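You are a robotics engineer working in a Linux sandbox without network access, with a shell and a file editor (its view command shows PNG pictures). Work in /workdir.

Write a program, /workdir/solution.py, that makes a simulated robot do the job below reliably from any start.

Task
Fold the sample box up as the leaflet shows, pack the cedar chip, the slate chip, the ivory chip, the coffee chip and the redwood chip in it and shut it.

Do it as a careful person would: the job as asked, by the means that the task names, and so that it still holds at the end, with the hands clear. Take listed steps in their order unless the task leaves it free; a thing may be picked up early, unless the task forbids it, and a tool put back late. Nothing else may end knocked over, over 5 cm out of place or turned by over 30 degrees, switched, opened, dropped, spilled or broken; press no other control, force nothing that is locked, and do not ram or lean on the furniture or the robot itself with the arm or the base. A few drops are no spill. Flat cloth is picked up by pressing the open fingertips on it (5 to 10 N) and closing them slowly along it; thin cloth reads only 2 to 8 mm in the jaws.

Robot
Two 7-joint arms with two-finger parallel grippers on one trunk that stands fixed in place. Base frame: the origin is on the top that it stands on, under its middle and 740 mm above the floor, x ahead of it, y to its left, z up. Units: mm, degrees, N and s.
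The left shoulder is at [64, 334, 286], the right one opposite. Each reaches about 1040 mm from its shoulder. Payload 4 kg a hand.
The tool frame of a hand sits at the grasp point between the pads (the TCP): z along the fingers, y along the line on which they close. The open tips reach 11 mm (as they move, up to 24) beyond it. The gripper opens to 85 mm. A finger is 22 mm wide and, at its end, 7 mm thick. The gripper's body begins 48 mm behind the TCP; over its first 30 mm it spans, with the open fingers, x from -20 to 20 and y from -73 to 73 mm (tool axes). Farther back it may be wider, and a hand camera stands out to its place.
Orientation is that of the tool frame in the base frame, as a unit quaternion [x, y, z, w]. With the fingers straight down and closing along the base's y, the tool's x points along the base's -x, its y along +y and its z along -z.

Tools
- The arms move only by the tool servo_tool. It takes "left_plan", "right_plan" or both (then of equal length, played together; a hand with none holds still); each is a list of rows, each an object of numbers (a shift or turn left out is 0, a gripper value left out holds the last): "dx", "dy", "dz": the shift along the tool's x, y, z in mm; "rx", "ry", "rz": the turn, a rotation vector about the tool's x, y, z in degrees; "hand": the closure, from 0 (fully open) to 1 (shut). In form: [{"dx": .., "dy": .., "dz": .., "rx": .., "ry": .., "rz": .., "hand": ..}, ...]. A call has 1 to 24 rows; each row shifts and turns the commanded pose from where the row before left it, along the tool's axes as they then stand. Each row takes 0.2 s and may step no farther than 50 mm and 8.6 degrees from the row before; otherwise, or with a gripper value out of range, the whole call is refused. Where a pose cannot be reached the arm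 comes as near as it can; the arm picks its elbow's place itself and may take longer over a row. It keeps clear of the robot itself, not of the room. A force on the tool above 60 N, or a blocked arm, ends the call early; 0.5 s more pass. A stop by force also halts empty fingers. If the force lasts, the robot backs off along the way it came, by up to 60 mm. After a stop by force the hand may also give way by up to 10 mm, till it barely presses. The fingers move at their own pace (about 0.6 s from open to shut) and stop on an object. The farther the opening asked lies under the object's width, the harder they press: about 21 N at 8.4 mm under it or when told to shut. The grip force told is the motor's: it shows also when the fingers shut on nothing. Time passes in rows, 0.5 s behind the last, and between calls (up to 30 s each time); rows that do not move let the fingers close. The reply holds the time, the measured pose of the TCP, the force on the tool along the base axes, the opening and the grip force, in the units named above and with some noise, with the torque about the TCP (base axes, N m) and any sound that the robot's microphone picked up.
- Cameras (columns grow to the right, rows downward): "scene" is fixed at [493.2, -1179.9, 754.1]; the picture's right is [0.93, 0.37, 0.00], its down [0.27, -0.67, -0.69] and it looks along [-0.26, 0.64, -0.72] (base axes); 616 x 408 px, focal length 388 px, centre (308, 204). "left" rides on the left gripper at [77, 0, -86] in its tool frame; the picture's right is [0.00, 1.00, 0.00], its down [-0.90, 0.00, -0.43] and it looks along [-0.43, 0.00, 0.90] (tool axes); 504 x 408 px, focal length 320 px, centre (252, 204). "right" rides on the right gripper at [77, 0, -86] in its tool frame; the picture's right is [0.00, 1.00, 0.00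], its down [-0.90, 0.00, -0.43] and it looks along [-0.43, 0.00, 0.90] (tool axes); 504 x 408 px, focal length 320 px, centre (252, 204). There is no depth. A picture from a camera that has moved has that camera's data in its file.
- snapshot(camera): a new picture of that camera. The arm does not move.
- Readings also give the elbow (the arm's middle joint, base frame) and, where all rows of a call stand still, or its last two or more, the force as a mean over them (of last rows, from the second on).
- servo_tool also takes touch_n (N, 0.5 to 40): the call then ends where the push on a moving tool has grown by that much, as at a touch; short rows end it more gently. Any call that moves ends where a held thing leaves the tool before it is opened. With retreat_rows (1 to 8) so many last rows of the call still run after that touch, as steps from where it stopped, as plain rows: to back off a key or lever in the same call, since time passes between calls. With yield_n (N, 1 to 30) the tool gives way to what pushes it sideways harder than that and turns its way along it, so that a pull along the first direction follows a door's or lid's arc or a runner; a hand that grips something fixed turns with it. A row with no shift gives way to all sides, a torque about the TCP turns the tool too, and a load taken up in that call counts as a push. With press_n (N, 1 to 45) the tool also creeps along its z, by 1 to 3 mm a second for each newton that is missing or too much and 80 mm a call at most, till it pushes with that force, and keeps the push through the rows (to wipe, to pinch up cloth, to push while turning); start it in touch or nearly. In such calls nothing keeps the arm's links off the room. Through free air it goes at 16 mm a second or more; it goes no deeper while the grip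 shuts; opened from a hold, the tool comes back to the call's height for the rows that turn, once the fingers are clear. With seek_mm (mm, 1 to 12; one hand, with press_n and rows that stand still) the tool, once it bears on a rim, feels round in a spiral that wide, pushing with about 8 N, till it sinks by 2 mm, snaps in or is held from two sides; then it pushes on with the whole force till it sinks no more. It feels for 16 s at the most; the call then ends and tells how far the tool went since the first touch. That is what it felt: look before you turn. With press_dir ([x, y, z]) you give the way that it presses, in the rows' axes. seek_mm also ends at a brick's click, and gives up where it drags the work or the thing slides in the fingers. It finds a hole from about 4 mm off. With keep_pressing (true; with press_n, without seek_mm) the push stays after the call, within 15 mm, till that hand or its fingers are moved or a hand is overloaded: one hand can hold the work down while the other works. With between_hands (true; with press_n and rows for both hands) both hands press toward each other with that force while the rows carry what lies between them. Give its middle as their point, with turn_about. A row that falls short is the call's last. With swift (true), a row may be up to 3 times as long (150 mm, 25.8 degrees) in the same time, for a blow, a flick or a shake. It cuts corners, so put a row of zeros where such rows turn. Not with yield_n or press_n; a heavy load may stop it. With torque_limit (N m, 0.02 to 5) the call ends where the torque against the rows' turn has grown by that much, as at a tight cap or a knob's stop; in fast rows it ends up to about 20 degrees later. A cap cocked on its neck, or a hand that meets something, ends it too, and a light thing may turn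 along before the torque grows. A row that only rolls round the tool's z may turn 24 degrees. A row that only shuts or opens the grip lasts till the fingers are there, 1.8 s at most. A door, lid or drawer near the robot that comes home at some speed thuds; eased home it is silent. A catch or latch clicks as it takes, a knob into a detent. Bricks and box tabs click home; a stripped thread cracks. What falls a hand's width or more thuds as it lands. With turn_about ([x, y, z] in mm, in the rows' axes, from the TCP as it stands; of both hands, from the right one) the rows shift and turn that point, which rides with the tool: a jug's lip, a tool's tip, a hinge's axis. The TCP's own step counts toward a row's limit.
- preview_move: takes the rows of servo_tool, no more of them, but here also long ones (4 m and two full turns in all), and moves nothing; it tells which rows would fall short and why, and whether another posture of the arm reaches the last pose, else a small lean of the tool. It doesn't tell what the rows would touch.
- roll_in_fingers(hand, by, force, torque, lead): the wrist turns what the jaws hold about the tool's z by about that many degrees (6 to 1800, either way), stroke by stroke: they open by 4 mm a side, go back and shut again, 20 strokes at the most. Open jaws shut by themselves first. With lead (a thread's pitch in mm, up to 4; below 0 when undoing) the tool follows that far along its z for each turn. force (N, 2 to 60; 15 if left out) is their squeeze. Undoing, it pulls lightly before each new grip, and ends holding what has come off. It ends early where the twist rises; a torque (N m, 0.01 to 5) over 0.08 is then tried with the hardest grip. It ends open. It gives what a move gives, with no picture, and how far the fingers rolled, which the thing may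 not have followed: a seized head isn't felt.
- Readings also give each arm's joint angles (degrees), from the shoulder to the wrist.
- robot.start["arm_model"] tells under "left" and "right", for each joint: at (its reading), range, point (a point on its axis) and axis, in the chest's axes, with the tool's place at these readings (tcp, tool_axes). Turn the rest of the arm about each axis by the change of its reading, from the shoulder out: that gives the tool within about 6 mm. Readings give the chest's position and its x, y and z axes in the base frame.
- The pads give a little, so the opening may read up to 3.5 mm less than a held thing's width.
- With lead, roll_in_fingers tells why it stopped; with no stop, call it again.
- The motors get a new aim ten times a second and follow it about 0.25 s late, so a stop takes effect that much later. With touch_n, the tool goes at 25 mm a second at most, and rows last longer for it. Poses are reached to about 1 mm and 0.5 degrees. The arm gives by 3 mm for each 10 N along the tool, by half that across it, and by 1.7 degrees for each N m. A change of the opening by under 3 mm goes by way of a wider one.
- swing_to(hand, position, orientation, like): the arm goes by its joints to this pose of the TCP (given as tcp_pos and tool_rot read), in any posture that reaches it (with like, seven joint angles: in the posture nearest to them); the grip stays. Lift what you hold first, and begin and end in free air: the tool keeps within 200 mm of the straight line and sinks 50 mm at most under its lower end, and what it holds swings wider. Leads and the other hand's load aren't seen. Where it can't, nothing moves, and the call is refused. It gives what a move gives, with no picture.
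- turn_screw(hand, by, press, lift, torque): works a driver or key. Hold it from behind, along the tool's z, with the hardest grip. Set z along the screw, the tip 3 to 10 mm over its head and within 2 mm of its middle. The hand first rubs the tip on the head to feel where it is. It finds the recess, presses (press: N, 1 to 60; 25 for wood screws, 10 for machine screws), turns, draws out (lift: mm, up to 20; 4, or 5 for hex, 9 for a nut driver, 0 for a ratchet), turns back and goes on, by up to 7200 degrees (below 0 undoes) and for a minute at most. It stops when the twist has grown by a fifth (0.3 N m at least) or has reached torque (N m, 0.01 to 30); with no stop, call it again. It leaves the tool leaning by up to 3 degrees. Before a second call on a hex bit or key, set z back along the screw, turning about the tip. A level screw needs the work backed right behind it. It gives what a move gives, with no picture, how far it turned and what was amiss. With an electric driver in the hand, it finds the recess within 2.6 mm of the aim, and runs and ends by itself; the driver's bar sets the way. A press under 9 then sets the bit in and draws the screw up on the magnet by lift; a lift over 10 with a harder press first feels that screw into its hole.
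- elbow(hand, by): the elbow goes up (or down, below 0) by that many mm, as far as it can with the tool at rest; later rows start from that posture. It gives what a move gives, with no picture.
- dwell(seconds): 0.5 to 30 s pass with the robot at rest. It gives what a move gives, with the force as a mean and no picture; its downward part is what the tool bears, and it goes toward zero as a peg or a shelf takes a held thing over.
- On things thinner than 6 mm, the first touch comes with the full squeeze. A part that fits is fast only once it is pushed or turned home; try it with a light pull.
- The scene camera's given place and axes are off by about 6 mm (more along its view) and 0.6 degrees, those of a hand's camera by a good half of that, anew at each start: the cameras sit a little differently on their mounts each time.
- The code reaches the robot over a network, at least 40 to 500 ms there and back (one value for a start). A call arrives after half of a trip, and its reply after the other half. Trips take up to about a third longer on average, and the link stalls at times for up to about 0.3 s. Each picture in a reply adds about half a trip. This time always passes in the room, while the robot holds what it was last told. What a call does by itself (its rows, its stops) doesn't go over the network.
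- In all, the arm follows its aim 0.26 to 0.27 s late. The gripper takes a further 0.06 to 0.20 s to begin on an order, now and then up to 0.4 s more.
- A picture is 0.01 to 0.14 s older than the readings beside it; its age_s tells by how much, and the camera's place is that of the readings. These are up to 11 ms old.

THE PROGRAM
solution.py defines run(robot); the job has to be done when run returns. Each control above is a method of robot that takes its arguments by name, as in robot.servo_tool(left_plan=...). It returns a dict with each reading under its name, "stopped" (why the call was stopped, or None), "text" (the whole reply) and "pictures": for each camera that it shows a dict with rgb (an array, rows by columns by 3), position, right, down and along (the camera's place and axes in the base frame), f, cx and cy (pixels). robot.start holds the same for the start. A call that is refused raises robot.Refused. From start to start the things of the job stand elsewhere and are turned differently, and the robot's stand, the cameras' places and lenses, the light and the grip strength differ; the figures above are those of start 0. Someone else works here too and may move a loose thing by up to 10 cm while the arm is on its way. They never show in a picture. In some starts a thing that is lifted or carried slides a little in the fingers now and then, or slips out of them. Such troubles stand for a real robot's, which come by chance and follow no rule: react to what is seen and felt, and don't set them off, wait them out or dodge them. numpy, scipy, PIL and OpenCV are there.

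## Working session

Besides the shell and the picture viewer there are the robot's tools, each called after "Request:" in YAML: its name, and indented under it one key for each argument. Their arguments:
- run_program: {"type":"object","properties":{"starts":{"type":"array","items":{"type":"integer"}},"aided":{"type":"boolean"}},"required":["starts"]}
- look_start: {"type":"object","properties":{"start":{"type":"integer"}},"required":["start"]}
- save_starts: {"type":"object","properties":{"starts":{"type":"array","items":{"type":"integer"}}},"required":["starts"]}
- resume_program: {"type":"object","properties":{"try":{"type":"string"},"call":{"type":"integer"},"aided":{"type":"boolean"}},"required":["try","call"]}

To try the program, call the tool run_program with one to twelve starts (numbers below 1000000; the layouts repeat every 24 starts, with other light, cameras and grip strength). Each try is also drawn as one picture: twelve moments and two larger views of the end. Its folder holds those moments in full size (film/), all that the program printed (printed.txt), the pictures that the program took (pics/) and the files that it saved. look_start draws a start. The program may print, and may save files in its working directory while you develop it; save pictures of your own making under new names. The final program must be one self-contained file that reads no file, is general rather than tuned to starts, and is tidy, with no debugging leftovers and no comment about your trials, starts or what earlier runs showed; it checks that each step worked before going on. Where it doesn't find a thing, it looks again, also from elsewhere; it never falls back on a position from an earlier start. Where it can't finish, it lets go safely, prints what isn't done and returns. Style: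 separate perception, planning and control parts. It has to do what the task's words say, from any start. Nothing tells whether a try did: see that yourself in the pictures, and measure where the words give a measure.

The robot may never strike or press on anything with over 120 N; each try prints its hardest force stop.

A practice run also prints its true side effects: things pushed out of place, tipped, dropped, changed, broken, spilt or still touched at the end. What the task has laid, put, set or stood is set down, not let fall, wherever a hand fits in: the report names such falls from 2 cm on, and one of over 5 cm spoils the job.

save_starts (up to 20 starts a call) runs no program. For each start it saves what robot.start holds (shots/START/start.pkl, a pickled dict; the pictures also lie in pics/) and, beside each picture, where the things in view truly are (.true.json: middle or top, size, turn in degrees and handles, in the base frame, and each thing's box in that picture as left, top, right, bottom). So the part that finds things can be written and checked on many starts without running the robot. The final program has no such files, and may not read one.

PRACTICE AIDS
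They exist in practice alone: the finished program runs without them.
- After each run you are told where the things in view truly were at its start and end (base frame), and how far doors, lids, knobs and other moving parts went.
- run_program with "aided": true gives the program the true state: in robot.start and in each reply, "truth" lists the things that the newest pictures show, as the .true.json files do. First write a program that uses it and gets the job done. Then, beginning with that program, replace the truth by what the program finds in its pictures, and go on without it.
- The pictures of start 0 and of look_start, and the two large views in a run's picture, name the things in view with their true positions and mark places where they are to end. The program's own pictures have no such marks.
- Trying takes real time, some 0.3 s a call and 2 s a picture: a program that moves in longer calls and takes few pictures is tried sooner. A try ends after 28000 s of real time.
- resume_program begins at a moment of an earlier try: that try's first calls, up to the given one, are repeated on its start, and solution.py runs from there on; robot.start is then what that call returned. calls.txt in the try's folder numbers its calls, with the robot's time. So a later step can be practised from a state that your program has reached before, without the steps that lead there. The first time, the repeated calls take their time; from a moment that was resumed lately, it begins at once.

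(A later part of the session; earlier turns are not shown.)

```bash
cd /workdir; cat /tmp/fake_all.txt | tail -60; ls runs/100_start1012; cat runs/100_start1012/printed.txt; tail -20 runs/100_start1012/calls.txt; wc -l src/*; free -g; nproc; ps aux | grep fake | head
```

```text
7 ok legs 10 aside 0 worst [(27, 'iw'), (29, 'rfe'), (40, 'ls')] t 63 notes 0
8 ok legs 14 aside 0 worst [(23, 'ls'), (32, 'iw'), (39, 'rs')] t 47 notes 0
10 ok legs 12 aside 0 worst [(27, 'ls'), (33, 'iw'), (36, 'rs')] t 43 notes 0
9 ok legs 12 aside 3 worst [(14, 'lbe'), (18, 'ls'), (20, 'rs')] t 68 notes 0
11 ok legs 11 aside 0 worst [(26, 'ls'), (26, 'rs'), (27, 'rbe')] t 60 notes 0
12 ok legs 13 aside 0 worst [(29, 'ls'), (31, 'rfe'), (35, 'iw')] t 62 notes 0
13 ok legs 10 aside 0 worst [(20, 'chip'), (30, 'ls'), (52, 'rs')] t 55 notes 0
14 ok legs 9 aside 0 worst [(15, 'rs'), (20, 'rlw'), (24, 'ls')] t 44 notes 0
16 ok legs 10 aside 0 worst [(29, 'ls'), (37, 'rs'), (48, 'iw')] t 65 notes 0
15 ok legs 12 aside 3 worst [(28, 'ls'), (32, 'iw'), (37, 'rs')] t 97 notes 0
19 ok legs 8 aside 0 worst [(27, 'ls'), (40, 'iw'), (49, 'rs')] t 42 notes 0
20 ok legs 10 aside 0 worst [(27, 'lbe'), (31, 'iw'), (40, 'ls')] t 65 notes 0
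18 ok legs 10 aside 4 worst [(29, 'lfe'), (32, 'ls'), (51, 'rs')] t 135 notes 0
21 ok legs 12 aside 0 worst [(25, 'ls'), (29, 'rfe'), (39, 'rs')] t 48 notes 0
22 ok legs 7 aside 0 worst [(20, 'rlw'), (21, 'fw'), (24, 'rs')] t 37 notes 0
23 ok legs 10 aside 0 worst [(33, 'rbe'), (38, 'iw'), (40, 'lbe')] t 37 notes 0
Process ForkPoolWorker-2:
Traceback (most recent call last):
  File "/workdir/dev/fake.py", line 45, in <lambda>
    import signal; signal.signal(signal.SIGALRM,lambda *a:1/0); signal.alarm(200)
                                                          ~^~
ZeroDivisionError: division by zero
Process ForkPoolWorker-3:
Traceback (most recent call last):
  File "/workdir/dev/fake.py", line 45, in <lambda>
    import signal; signal.signal(signal.SIGALRM,lambda *a:1/0); signal.alarm(200)
                                                          ~^~
ZeroDivisionError: division by zero
calls.txt
film
film.png
pics
printed.txt
solution.py
Looking from elsewhere: the left hand cannot get out of the way
Looking from elsewhere: the left hand cannot get out of the way
64 162.8 s servo_tool
65 164.0 s servo_tool
66 164.9 s servo_tool
67 165.9 s servo_tool
68 169.8 s servo_tool
69 172.8 s servo_tool
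70 173.0 s snapshot
71 173.3 s snapshot
72 173.6 s snapshot
73 176.3 s servo_tool
74 181.8 s servo_tool
75 182.8 s servo_tool
76 193.5 s dwell
77 196.2 s servo_tool
78 198.3 s servo_tool
79 202.9 s servo_tool
80 205.1 s swing_to
81 208.1 s servo_tool
82 208.3 s snapshot
83 208.6 s snapshot
   246 src/a_geom.py
   524 src/b_see.py
   610 src/c_plan.py
   397 src/c_steps.py
   157 src/d_ctl.py
   653 src/e_job.py
  2587 total
               total        used        free      shared  buff/cache   available
Mem:               3           0           3           0           0           3
Swap:              0           0           0
2
agent     1386  0.0  0.0   4320  2664 ?        S    12:31   0:00 grep fake
```

```bash
cd /workdir; pkill -f fake.py; head -20 /tmp/fake_all.txt; cat dev/fake.py; cat src/c_plan.py
```

```text
0 ok legs 11 aside 0 worst [(32, 'ls'), (33, 'rs'), (34, 'iw')] t 36 notes 0
1 ok legs 10 aside 4 worst [(29, 'lfe'), (29, 'rs'), (37, 'ls')] t 70 notes 0
2 ok legs 12 aside 0 worst [(26, 'rfe'), (28, 'iw'), (38, 'ls')] t 52 notes 0
3 ok legs 11 aside 0 worst [(35, 'iw'), (42, 'rs'), (53, 'ls')] t 71 notes 0
5 ok legs 10 aside 0 worst [(26, 'rs'), (29, 'rfe'), (34, 'ls')] t 45 notes 0
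4     import signal; signal.signal(signal.SIGALRM,lambda *a:1/0); signal.alarm(200) |                                                           ~^~ | ZeroDivisionError: division by zero legs 9 aside 0 worst [(42, 'iw'), (51, 'ls'), (63, 'rs')] t 200 notes 0
6 ok legs 10 aside 0 worst [(24, 'rbe'), (26, 'rs'), (30, 'ls')] t 121 notes 0
7 ok legs 10 aside 0 worst [(27, 'iw'), (29, 'rfe'), (40, 'ls')] t 63 notes 0
8 ok legs 14 aside 0 worst [(23, 'ls'), (32, 'iw'), (39, 'rs')] t 47 notes 0
10 ok legs 12 aside 0 worst [(27, 'ls'), (33, 'iw'), (36, 'rs')] t 43 notes 0
9 ok legs 12 aside 3 worst [(14, 'lbe'), (18, 'ls'), (20, 'rs')] t 68 notes 0
11 ok legs 11 aside 0 worst [(26, 'ls'), (26, 'rs'), (27, 'rbe')] t 60 notes 0
12 ok legs 13 aside 0 worst [(29, 'ls'), (31, 'rfe'), (35, 'iw')] t 62 notes 0
13 ok legs 10 aside 0 worst [(20, 'chip'), (30, 'ls'), (52, 'rs')] t 55 notes 0
14 ok legs 9 aside 0 worst [(15, 'rs'), (20, 'rlw'), (24, 'ls')] t 44 notes 0
16 ok legs 10 aside 0 worst [(29, 'ls'), (37, 'rs'), (48, 'iw')] t 65 notes 0
15 ok legs 12 aside 3 worst [(28, 'ls'), (32, 'iw'), (37, 'rs')] t 97 notes 0
19 ok legs 8 aside 0 worst [(27, 'ls'), (40, 'iw'), (49, 'rs')] t 42 notes 0
20 ok legs 10 aside 0 worst [(27, 'lbe'), (31, 'iw'), (40, 'ls')] t 65 notes 0
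18 ok legs 10 aside 4 worst [(29, 'lfe'), (32, 'ls'), (51, 'rs')] t 135 notes 0
import os; os.environ['OPENBLAS_NUM_THREADS']='1'
exec(open('/workdir/dev/lib.py').read())
for _f in ('d_ctl','e_job'): exec(compile(open(f'/workdir/src/{_f}.py').read(),_f,'exec'))
ROOMS=pickle.load(open('/workdir/dev/rooms.pkl','rb'))
fit_chip=lambda v,c,**k:(c,1.)
class FR:
    def __init__(s,k): s.start=start(k)
class FH(Hands):
    w=None
    def settle(s,h): pass
    def body(s,h): return s.arms[h].spheres(*s.aim[h])
    def move(s,paths,step=45,holding=False,**o):
        for h,p in paths.items(): s.aim[h]=p[-1]
    def pose(s,h): return s.aim[h] if hasattr(s,'aim') else super().pose(h)
    def width(s,h): return (6.5 if s.aim[h][2]==0 else s.span if s.aim[h][2]==SQUEEZE else s.aim[h][2]) if hasattr(s,'aim') else 85.
    def holds(s,h): return s.aim[h][2]==SQUEEZE
    def dwell(s,t): pass
    def force(s,h): return np.zeros(3)
    def resync(s,h): pass
class Fake(Job):
    def __init__(s,k):
        r=FR(k); super().__init__(r); s.hands=FH(r,s.planner); s.k=k; s.t=time.time(); s.log=[]; s.legs=0; s.hist=[]; s.aside=0; s.costs=[]
    def view(s,c,p=None): return True
    def locate(s,views,creases=()): return True
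    def do(s):
        for f in s.stages().values(): f()
    def lift_edge(s,*a): pass
    def rock_shut(s,*a): s.hands.clicks=2
    def pick(s,h,p,span): s.hands.span=span; super().pick(h,p,span)
    def set_aside(s,c,b):
        old=list(s.planner.chips); super().set_aside(c,b); s.log.append('   aside '+str([c.centre[:2] for c in s.planner.chips if c not in old])); s.aside+=sum(c not in old for c in s.planner.chips)
    def survey(s):
        R=ROOMS[s.k]; s.box=Box(*R['box']); g=lattice((-140,-140,0),(140,140,140),10).reshape(-1,3)
        s.planner.room=Room(s.planner.feet,Leaflet(*R['leaf']),Table(*R['table']),g[np.linalg.norm(g/[120,120,130],axis=1)<1]+[*R['shirt'],0]); s.planner.chips=[Chip(*c) for c in R['chips']]
        while len(s.planner.chips)<5: s.planner.chips.append(Chip((50,-190,10),0))
    def slide(s,grip,places):
        s.legs+=1; s.hist.append(s.box); s.log.append(f'   {grip.hand[0]}{(grip.part.panel or "drag")[0]}>{places[-1].round().astype(int)}'); super().slide(grip,places)
    def arrange(s,steps,**k):
        key,shares=super().arrange(steps,**k); c=s.planner.assign(steps[key],s.box)[0]
        s.costs.append((round(c),''.join(w[0] for w in key.split()) if isinstance(key,str) else 'chip')); s.log.append(f'{key if isinstance(key,str) else "chip"} {c:.0f} {[(x.hand[0],x.variant.astype(int).tolist()) for x in shares]} t={time.time()-s.t:.0f}'); return key,shares
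def one(k):
    import io,contextlib,traceback
    J=Fake(k); out=io.StringIO(); res='ok'
    with contextlib.redirect_stdout(out):
        import signal; signal.signal(signal.SIGALRM,lambda *a:1/0); signal.alarm(200)
        try: J.do()
        except Trouble as e: res='FAIL '+str(e)
        except Exception: res=" | ".join(traceback.format_exc().splitlines()[-3:])
    cv2.imwrite(f'/tmp/fake{k}.png',plan_map(J.planner,J.box,k,J.hist))
    open(f'/tmp/fake{k}.txt','w').write('\n'.join(J.log)+'\n'+out.getvalue())
    print(k,res,'legs',J.legs,'aside',J.aside,'worst',sorted(J.costs)[-3:],'t %.0f'%(time.time()-J.t),'notes',len(out.getvalue().splitlines()),flush=True)
if __name__=='__main__':
    from multiprocessing import Pool
    ks=[int(a) for a in sys.argv[1:]] or range(24)
    Pool(2).map(one,ks,1)


# ======================================================================================
# Planning
# ======================================================================================
# A pose is (position of the TCP, orientation, opening); a body is (centres, radii) of spheres;
# a block is (middle, axes, half sizes).

HANDS = ("left", "right")
UPPER_ARM, FOREARM, WRIST = 420.8, 314.3, 309.5
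OPEN = 85.3
HAND_RADII = np.r_[np.repeat([9, 11, 16, 16, 16, 21, 26], 2), 41, 41, 41, 41, 47, 50, 27, 26]
FINGERTIPS = 4
LINKS = slice(len(HAND_RADII), None)
GOOD_ENOUGH, BEARABLE = 22.0, 50.0  # costs of a step; they grow with leaning hands and tight clearances


def other(hand):
    return HANDS[1 - HANDS.index(hand)]


def fingers(tip, rot, width=0.0):
    """The pose that puts the point between the fingertips at `tip`."""
    return tip - rot[:, 2] * tip_reach(width), rot, width


def shifted(pose, shift):
    return pose[0] + shift, *pose[1:]


def lifted(pose, height):
    return shifted(pose, UP * height)


def opened(pose, width):
    return pose[0], pose[1], width


def stack(poses):
    return tuple(np.array(part) for part in zip(*poses))


def hand_spheres(p, rot, width):
    """Centres of the spheres that cover a hand, beginning with the fingertips."""
    width = np.asarray(width, float)
    y, tip, k = width / 2, tip_reach(width), width / OPEN
    finger = [(0, y + 4, tip - 9), (0, y + 6, tip - 26), (0, y + 18, tip - 49), (0, 36 + 26 * k, -42 - 13 * k),
              (0, 47 + 10 * k, -60 - 20 * k), (0, 18, -68), (58, 18, -152)]
    own = [(x, sign * y, z) for x, y, z in finger for sign in (1, -1)]
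    own += [(0, 0, z) for z in (-120, -155, -190, -225, -265, -WRIST)] + [(-43, 0, -103), (80, 0, -100)]
    own = np.stack([value + 0 * width for centre in own for value in centre], -1).reshape(*width.shape, -1, 3)
    return p[..., None, :] + own @ np.swapaxes(rot, -1, -2)


def block_gap(centres, radii, blocks, reach=30.0):
    """Least gap between spheres (..., sphere, xyz) and blocks; gaps beyond `reach` are not told apart."""
    radii = np.broadcast_to(radii, centres.shape[:-1])
    gaps = np.full(radii.shape, reach)
    low = centres[..., 2] - radii < reach + max((middle[2] + abs(axes[2]) @ half for middle, axes, half in blocks), default=0)
    near, least = centres[low], np.inf
    for middle, axes, half in blocks:
        outside = np.maximum(abs((near - middle) @ axes) - half, 0)
        least = np.minimum(least, np.einsum("ij,ij->i", outside, outside))
    gaps[low] = np.minimum(np.sqrt(least) - radii[low], reach)
    return gaps.min(-1)


def body_gap(centres, radii, body):
    """Least gap between spheres (..., sphere, xyz) and a body."""
    flat = centres.reshape(-1, 3)
    squared = dot(flat, flat)[:, None] + dot(body[0], body[0]) - 2 * flat @ body[0].T
    gaps = (np.sqrt(np.maximum(squared, 0)) - body[1]).min(1)
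    return (gaps.reshape(centres.shape[:-1]) - radii).min(-1)


def hand_margin(centres, plates, touching):
    """Clearance of a hand from the table and the card; with `touching` the fingertips are left out."""
    part = slice(FINGERTIPS * touching, len(HAND_RADII))
    centres, radii = centres[..., part, :], HAND_RADII[part]
    return 3 * np.minimum((centres[..., 2] - radii).min(-1) - 5, block_gap(centres, radii, plates) - 10 * (not touching))


def key_poses(poses, count):
    """Indices of the path's ends and of those of its poses that differ most."""
    shapes = hand_spheres(*stack(poses))
    apart, picks = np.linalg.norm(shapes[:, None] - shapes, axis=-1).max(-1), {0, len(poses) - 1}
    while len(picks) < min(count, len(poses)):
        picks.add(int(np.where(np.isin(range(len(poses)), list(picks)), -1, apart[list(picks)].min(0)).argmax()))
    return sorted(picks)


class Arm:
    """Reach and shape of one arm with its elbow up, for many tool poses at once."""

    def __init__(self, start, hand):
        model, chest = start["arm_model"][hand], np.array(start["chest position"])
        self.points, self.axes, self.zero = chest + model["point"], unit(model["axis"]), np.array(model["at"])
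        self.tcp, self.tool = chest + model["tcp"], np.array(model["tool_axes"]).T
        self.shoulder = np.array([*self.points[0, :2], self.points[1, 2]])
        self.foot = self.shoulder * [1, 1, 0]
        rot, picture = Rotation.from_quat(start[hand + "_tool_rot"]).as_matrix(), start["pictures"][hand]
        self.lens, self.gaze = (np.array(picture["position"]) - start[hand + "_tcp_pos"]) @ rot, picture["along"] @ rot

    def forward(self, joints):
        """Tool pose, Jacobian (m, rad) and elbow at these joint angles."""
        turns = Rotation.from_rotvec(self.axes * (joints - self.zero)[:, None], degrees=True).as_matrix()
        rot, shift, axes, points = np.eye(3), np.zeros(3), [], []
        for own, axis, point in zip(turns, self.axes, self.points):
            axes.append(rot @ axis)
            points.append(rot @ point + shift)
            rot, shift = rot @ own, shift + rot @ (point - own @ point)
        p = rot @ self.tcp + shift
        return p, rot @ self.tool, np.hstack([np.cross(axes, p - points) / 1000, axes]).T, points[3]

    def follow(self, joints, pose):
        """The joint angles and elbow with which the servo, moving the joints least, gets to a near pose."""
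        for share in (0.5, 1.0, 1.0):
            p, rot, jacobian, _ = self.forward(joints)
            error = np.r_[(pose[0] - p) / 1000, Rotation.from_matrix(pose[1] @ rot.T).as_rotvec()] * share
            joints = joints + np.degrees(jacobian.T @ np.linalg.solve(jacobian @ jacobian.T + 1e-4 * np.eye(6), error))
        return joints, self.forward(joints)[3]

    def joints(self, pose):
        """The joint angles of the elbow-up posture."""
        elbow, wrist, (twist, bend, roll) = self.posture(*pose[:2])
        upper, fore, sign = unit(elbow - self.shoulder), unit(wrist - elbow), self.axes[0, 2]
        azimuth = bearing(wrist - self.shoulder)
        return np.array([sign * azimuth, np.degrees(np.arcsin(upper @ heading(azimuth))), 0,
                         np.degrees(np.arccos(upper @ fore)), -sign * twist, bend, -sign * roll])

    def posture(self, p, rot):
        """Elbow, wrist and the wrist's three joint angles."""
        z = rot[..., 2]
        wrist = p - WRIST * z
        span = np.linalg.norm(wrist - self.shoulder, axis=-1, keepdims=True)
        u = (wrist - self.shoulder) / span
        across = unit(np.cross(UP, u))
        along = np.minimum((UPPER_ARM ** 2 - FOREARM ** 2 + span ** 2) / (2 * span), UPPER_ARM)
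        elbow = self.shoulder + along * u + np.sqrt(UPPER_ARM ** 2 - along ** 2) * np.cross(u, across)
        fore = unit(wrist - elbow)
        bend_axis = unit(np.cross(fore, z))
        zero = np.cross(z, bend_axis)
        twist = np.arctan2(dot(np.cross(across, bend_axis), fore), dot(across, bend_axis))
        bend = np.arccos(np.clip(dot(fore, z), -1, 1))
        roll = np.arctan2(dot(np.cross(zero, rot[..., 0]), z), dot(zero, rot[..., 0]))
        return elbow, wrist, np.degrees([twist, bend, roll])

    def slack(self, p, rot):
        """How far each pose is from the arm's limits, in mm or half degrees; below 0 it is out of reach."""
        _, wrist, (twist, bend, roll) = self.posture(p, rot)
        arm = wrist - self.shoulder
        span = np.linalg.norm(arm, axis=-1)
        return np.min([span - 262, 718 - span, np.hypot(arm[..., 0], arm[..., 1]) - 150,
                       2 * (140 - abs(twist)), bend - 18, 2 * (113 - bend), 2 * (168 - abs(roll)),
                       2 * (165 - abs(bearing(arm)))], axis=0)

    def spheres(self, p, rot, width, elbow=None):
        """Centres (..., sphere, xyz) and radii of the spheres that cover the hand and the arm."""
        elbow, wrist = self.posture(p, rot)[0] if elbow is None else elbow, p - WRIST * rot[..., 2]
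        links = [wrist + (elbow - wrist) * t for t in (0.2, 0.4, 0.6, 0.8, 1.0)]
        links += [elbow + (self.shoulder - elbow) * t for t in (0.2, 0.4, 0.6)]
        return (np.concatenate([hand_spheres(p, rot, width), np.stack(links, -2)], -2),
                np.r_[HAND_RADII, 52, 55, 58, 62, 68, 66, 62, 58])

    def column(self):
        return np.array([self.foot + UP * z for z in np.arange(20, 341, 40)]), np.full(9, 55.0)

    def encode(self, pose):
        """Coordinates in which a straight line between two reachable poses stays reachable."""
        p, rot = pose[:2]
        _, wrist, (_, _, roll) = self.posture(p, rot)
        arm = wrist - self.shoulder
        z = turn(UP, -bearing(arm)) @ rot[:, 2]
        lean = unit(z[:2]) * np.degrees(np.arccos(np.clip(-z[2], -1, 1)))
        return np.array([bearing(arm), np.hypot(*arm[:2]), p[2], *lean, roll])

    def decode(self, q):
        azimuth, radius, height, lean, roll = q[:, 0], q[:, 1], q[:, 2], q[:, 3:5], q[:, 5]
        tilt = np.linalg.norm(lean, axis=1)
        swing = Rotation.from_rotvec(np.outer(azimuth, UP), degrees=True)
        z = swing.apply(np.column_stack([unit(lean) * sind(tilt)[:, None], -cosd(tilt)]))
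        p = self.foot + swing.apply(np.outer(radius, [1, 0, 0])) + WRIST * z
        p[:, 2] = height
        x = unit(np.cross(swing.apply([0, 1, 0]), z))
        rot = np.stack([x, np.cross(z, x), z], -1)
        extra = roll - self.posture(p, rot)[2][2]
        return p, rot @ Rotation.from_rotvec(np.outer(extra, UP), degrees=True).as_matrix()

    def drawn_in(self, pose):
        """A high pose near the shoulder, which the arm gets to without swinging round."""
        azimuth, radius, *_, roll = self.encode(pose)
        (p,), (rot,) = self.decode(np.array([[azimuth, min(radius, 380), 420, 0, 0, roll]]))
        return p, rot, pose[2]


class Room:
    """The distance to the things that stand round the work, on a grid.

    Without a leaflet nothing is known, and the arms are kept high; without `clutter` all the table may be taken.
< truncated lines 275-448 >
...= np.inf

        need = min(0.0, margin(ends).min() - 3)
        for q in map(along, detours()):
            if margin(q).min() >= need:
                return [(*pose, goal[2]) for pose in zip(*arm.decode(q))][:-1] + [goal]
        raise Trouble(f"no free path for the {hand} hand")

    def waiting_poses(self, hand, now, plates, body):
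        """Poses on its own side in which an idle hand is well out of the way, nearest first."""
        arm = self.arms[hand]
        q = np.array([(azimuth * np.sign(arm.foot[1]), radius, height, 0, 0, 0) for azimuth in range(-30, 121, 15)
                      for radius in (320, 420, 520) for height in (240, 340, 440)], float)
        p, rot = arm.decode(q)
        margin = np.minimum(self.margin(hand, (p, rot, now[2]), plates), body_gap(*arm.spheres(p, rot, now[2]), body) - 50)
        costs = np.linalg.norm(p - now[0], axis=1) + 15 * np.maximum(25 - margin, 0)
        return [(p[k], rot[k], now[2]) for k in np.argsort(costs) if margin[k] > -25]

    def lookouts(self, hand, target, way, distance, width, plates):
        """(Cost, pose) from which the hand's camera sees the target about along `way`, best first."""
        arm = self.arms[hand]
        rot = np.array([turn(heading(azimuth), lean) @ tool_frame(-UP, heading(roll)) for roll in range(0, 360, 20)
                        for lean, azimuth in [(0, 0), *itertools.product((15, 30, 45), range(0, 360, 30))]] * 3)
        distances = np.repeat([distance, distance + 70, distance + 150], len(rot) // 3)
        gaze = rot @ unit(arm.gaze + [0.08, 0, 0])
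        p = target - gaze * distances[:, None] - rot @ arm.lens
        margin = self.margin(hand, (p, rot, width), plates)
        costs = (np.degrees(np.arccos(np.clip(gaze @ unit(way), -1, 1))) + 40 * (1 + rot[:, 2, 2])
                 + 0.12 * (distances - distance) + np.maximum(20 - margin, 0))
        return [(costs[k], (p[k], rot[k], width)) for k in np.argsort(costs) if margin[k] >= 5]

    def survey_spots(self, box):
        """Points spread over the table round the blank, in the order of a short tour."""
        table = self.room.table
        spots = lattice((-960, -960), (960, 960), 40).reshape(-1, 2) @ turn(UP, table.yaw)[:2, :2].T + box.origin[:2]
        spots = level(spots[(table.depth(spots) > 110) & (np.linalg.norm(spots - box.origin[:2], axis=1) < 700)])
        spots, tour = spots[self.room.gap(spots + UP * 200) > 35], [box.point([0, 200, 0]), box.origin]
        while len(spots := spots[np.linalg.norm(spots[:, None] - np.array(tour), axis=-1).min(1) > 235]):
            tour.append(spots[np.argmin(np.linalg.norm(spots - tour[-1], axis=1))])
        return tour[2:]

    def picks(self, hand, chip, plates):
        """For each grip with which the hand can take the chip or set it down, the least cost and the turn for it."""
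        variants, ways = list(itertools.product(CHIP_GRIPS, (0, 180))), {}
        with self.only(neighbour for neighbour in self.chips if neighbour is not chip):
            margins = np.min([self.margin(hand, stack([chip_pose(chip, *variant, height) for variant in variants]),
                                          plates, touching=True) for height in (5, 45, HOVER)], axis=0)
        for (grip, turned), margin in zip(variants, margins):
            if margin >= 0:
                ways[grip] = min(ways.get(grip, (np.inf, 0)), (abs(np.array(grip)) @ [0.3, 0.4, 8] + max(12 - margin, 0), turned))
        return ways

    def store(self, chip, plates, busy):
        """The hand, grip, new place and turn with which to set a chip aside, away from the `busy` points."""
        spots = level(lattice(chip.centre[:2] - 640, chip.centre[:2] + 640, 40).reshape(-1, 2), CHIP[2] / 2)
        taken = np.array([known.centre for known in self.chips])
        apart = KDTree(busy).query(spots)[0]
        free = ((self.room.table.depth(spots) > 70) & (self.room.gap(spots) > 75) & (apart > 75)
                & (KDTree(taken).query(spots)[0] > 105) & (block_gap(spots[:, None], 50.0, plates) > 25))
        costs = 0.03 * np.linalg.norm(spots - chip.centre, axis=1) - 0.1 * np.minimum(apart, 220)
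        picks, choices = {hand: self.picks(hand, chip, plates) for hand in HANDS}, []
        for cost, spot in sorted(zip(costs[free], spots[free]), key=lambda entry: entry[0])[:30]:
            for there in (Chip(spot, yaw) for yaw in (0, 60, 120)):
                sets = {hand: self.picks(hand, there, plates) for hand in HANDS}
                later = sum(min([way[0] for way in ways.values()] + [25]) for ways in sets.values()) / 2
                choices += [(cost + later + picks[hand][grip][0] + sets[hand][grip][0], hand, grip, there, sets[hand][grip][1])
                            for hand in HANDS for grip in picks[hand].keys() & sets[hand].keys()]
        if not choices:
            raise Trouble("there is no place to set a chip aside")
        return min(choices, key=lambda choice: choice[0])[1:]

    # ---- steps on the box ------------------------------------------------------------

    def usable(self, hand, part, box, most):
        """Indices, costs and spheres of the variants of a part that the hand can do where the box lies."""
        arm = self.arms[hand]
        index = np.flatnonzero(self.room.table.depth(box.origin + part.footing @ box.axes.T) >= 25)
        for keys in (-1, slice(None)):
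            p, rot = box.origin + part.poses[0][index, keys] @ box.axes.T, box.axes @ part.poses[1][index, keys]
            reached = (arm.slack(p, rot) >= 0).reshape(len(index), -1 if len(index) else 1).all(1)
            index, p, rot = index[reached], p[reached], rot[reached]
        some = np.unique(np.linspace(0, len(index) - 1, min(len(index), most)).astype(int))
        index, poses = index[some], (p[some], rot[some], part.poses[2][index[some]])
        if not len(index):
            return index, index, None
        centres, radii = arm.spheres(*poses)
        margin = np.minimum(self.arm_margin(hand, poses, [chip.block for chip in self.chips]),
                            block_gap(centres[..., LINKS, :], radii[LINKS], placed_blocks(box, part.plates)) - 8).min(1)
        if part.errand is not None:
            margin = np.minimum(margin, hand_margin(part.errand[index], placed_blocks(box, part.plates), False).min(1))
        costs = part.costs[index] + 1.5 * np.maximum(16 - margin, 0)
        order = [k for k in np.argsort(costs) if margin[k] >= 0]
        return index[order], costs[order], (centres[order], radii)

    def box_gap(self, points):
        """Least gap between points of the card (..., point, xyz) and the room or a chip."""
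        return np.minimum(self.room.gap(points, True).min(-1), block_gap(points, 0.0, [chip.block for chip in self.chips]))

    def assign(self, step, box, bound=np.inf):
        """The cost and the hands' shares of the best way to do a step where the box lies, if under `bound`."""
        room = self.room.table.depth(box.origin + step.footing @ box.axes.T).min()
        if room >= 0 and step.swept is not None:
            room = min(room, self.box_gap(box.origin + step.swept @ box.axes.T) - 4)
        best, extra = (bound, None), 1.5 * max(12 - room, 0) if room >= 0 else np.inf
        if step.then and extra < bound:
            extra += self.assign(step.then, box, bound)[0]
        for hand in step.hands if extra < bound else ():
            index, costs, spheres = self.usable(hand, step.parts[0], box, 150)
            if not len(index) or costs[0] + extra >= best[0]:
                continue
            if len(step.parts) == 1:
                best = costs[0] + extra, [Share(hand, step.parts[0], index[0])]
                continue
            helps, help_costs, help_spheres = self.usable(other(hand), step.parts[1], box, 400)
            for k in range(min(len(index), 14) if len(helps) else 0):
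                first = Share(hand, step.parts[0], index[k])
                totals = extra + costs[k] + help_costs
                if step.together:
                    totals = totals + step.together(first.variant, step.parts[1].variants[helps].T)
                tried = [j for j in np.argsort(totals) if totals[j] < best[0]]
                tried = tried[::len(tried) // 40 + 1]
                if tried:
                    body = spheres[0][k].reshape(-1, 3), np.tile(spheres[1], len(spheres[0][k]))
                    gaps = body_gap(help_spheres[0][tried], help_spheres[1], body).min(1)
                    totals = np.where(gaps >= 16, totals[tried] + np.maximum(26 - gaps, 0), np.inf)
                    if totals.min() < best[0]:
                        best = totals.min(), [first, Share(other(hand), step.parts[1], helps[tried[totals.argmin()]])]
        return best


class Moves:
    """The places to which the box can be slid, holding it in the ways that some parts offer."""

    TWIST, REGRIP = 10.0, 200.0

    def __init__(self, planner, box, parts, turning, stride):
        self.planner, self.box, self.stride = planner, box, stride
        shape = box.moved(0, 0, 0)
        self.points, self.balance = shape.card_points(), np.array([shape.balance_point(), (0, 0, 0)])
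        offsets = self.stride * np.arange(-14, 15)
        twists = self.TWIST * np.arange(360 // self.TWIST if turning else 1)
        grid = np.stack(np.meshgrid(offsets, offsets, twists, indexing="ij"), -1) + [*box.origin[:2], box.yaw]
        start = (14, 14, 0)
        gone = np.linalg.norm(wrap(grid - grid[start], np.array([1e6, 1e6, 360])) * [1, 1, 3], axis=-1)
        floor = np.minimum(4.0, self.room(grid[start][None])[0] - 3 + 0.2 * np.maximum(gone - self.stride, 0))
        fits = self.support(grid) >= floor
        fits[fits] = self.room(grid[fits]) >= floor[fits]
        number = np.where(fits, np.cumsum(fits).reshape(fits.shape) - 1, -1)
        self.places, self.start = grid[fits], number[start]
        self.grips = [Share(hand, part, index) for hand in HANDS for part in parts for index in range(len(part.costs))]

        links = [(number[:-1], number[1:], self.stride), (number[:, :-1], number[:, 1:], self.stride),
                 (number, np.roll(number, 1, 2), 2.5 * self.TWIST)]
        a, b, length = np.concatenate([np.stack([u, v, 0 * u + cost], -1)[(u >= 0) & (v >= 0)] for u, v, cost in links]).T
        a, b, count, edges = a.astype(int), b.astype(int), len(self.places), []
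        cramped = np.maximum(14 - self.room(self.places), 0)
        for layer, grip in enumerate(self.grips, 1):
            margin = self.reach(grip, self.places)
            held, both = np.flatnonzero(margin >= 0), (margin[a] >= 0) & (margin[b] >= 0)
            strain = 0.5 * cramped + 0.15 * np.maximum(12 - margin, 0)
            edges.append((a[both] + layer * count, b[both] + layer * count, (length * (1 + strain[a] + strain[b]))[both]))
            edges.append((held, held + layer * count, (self.REGRIP / 2 + 4 * grip.part.costs[grip.index] + 30 * strain)[held]))
        tails, heads, weights = map(np.concatenate, zip(*edges))
        graph = sparse.csr_matrix((weights, (tails, heads)), shape=[(len(self.grips) + 1) * count] * 2)
        costs, self.previous = dijkstra(graph, directed=False, indices=self.start, return_predecessors=True)
        self.costs = costs[:count] / 50

    @staticmethod
    def frames(places):
        cos, sin, zero = cosd(places[..., 2]), sind(places[..., 2]), 0 * places[..., 2]
        axes = np.stack([cos, -sin, zero, sin, cos, zero, zero, zero, zero + 1], -1).reshape(*zero.shape, 3, 3)
        return level(places[..., :2])[..., None, :], axes

    def support(self, places):
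        """How much farther the box could go towards the table's edge without tipping."""
        origin, axes = self.frames(places)
        return self.planner.room.table.depth(origin + self.balance @ np.swapaxes(axes, -1, -2)).min(-1) - 28

    def room(self, places):
        origin, axes = self.frames(places)
        return np.minimum(self.support(places), self.planner.box_gap(origin + self.points @ np.swapaxes(axes, -1, -2)))

    def reach(self, grip, places):
        origin, axes = self.frames(places)
        p, rot, width = (part[grip.index] for part in grip.part.poses)
        p, rot = origin + p @ np.swapaxes(axes, -1, -2), axes[:, None] @ rot
        margin = self.planner.arms[grip.hand].slack(p, rot).min(1)
        ok = margin >= 0
        chips = [chip.block for chip in self.planner.chips]
        margin[ok] = self.planner.arm_margin(grip.hand, (p[ok], rot[ok], width), chips).min(1)
        return margin

    def best_place(self, steps, bound, patience=200):
        """The least cost under `bound` of one of the steps and the way there, and the place for it or None."""
        found, since = None, 0
        strides = np.round((self.places - self.places[self.start]) / [self.stride, self.stride, self.TWIST]).astype(int)
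        coarse = (strides.sum(1) % 2 == 0) & (strides[:, 2] % 2 == 0)
        for group in (coarse, ~coarse):
            for place in sorted(np.flatnonzero(group & np.isfinite(self.costs)), key=self.costs.__getitem__):
                if self.costs[place] >= bound or since > patience:
                    break
                for step in steps:
                    cost, shares = self.planner.assign(step, self.box.moved(*self.places[place]), bound - self.costs[place])
                    if shares:
                        bound, found = cost + self.costs[place], place
                since += found is not None
            if np.isfinite(bound):
                break
        return bound, found

    def legs(self, place):
        """The grips and, for each, the places (x, y, yaw) through which it takes the box to a place."""
        nodes = [place]
        while nodes[-1] != self.start:
            nodes.append(self.previous[nodes[-1]])
        legs = []
        for layer, run in itertools.groupby(nodes[::-1], lambda node: node // len(self.places)):
            if layer:
                places = self.places[np.array(list(run)) % len(self.places)]
                places[:, 2] = np.unwrap(places[:, 2], period=360)
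                legs.append((self.grips[layer - 1], self.straightened(self.grips[layer - 1], places)))
        return legs

    def straightened(self, grip, places):
        """Closely spaced places along a path with its corners cut where that costs no clearance."""
        def line(u, v):
            return np.linspace(u, v, int(np.linalg.norm((v - u) * [1, 1, 3]) / 20) + 2)

        path, at = [places[:1]], 0
        while at < len(places) - 1:
            for to in range(len(places) - 1, at, -1):
                cut, around = line(places[at], places[to]), places[at:to + 1]
                if to == at + 1 or (self.room(cut).min() >= min(self.room(around).min(), 14) - 2
                                    and self.reach(grip, cut).min() >= min(self.reach(grip, around).min(), 12) - 2):
                    break
            path.append(cut[1:])
            at = to
        return np.concatenate(path)
```

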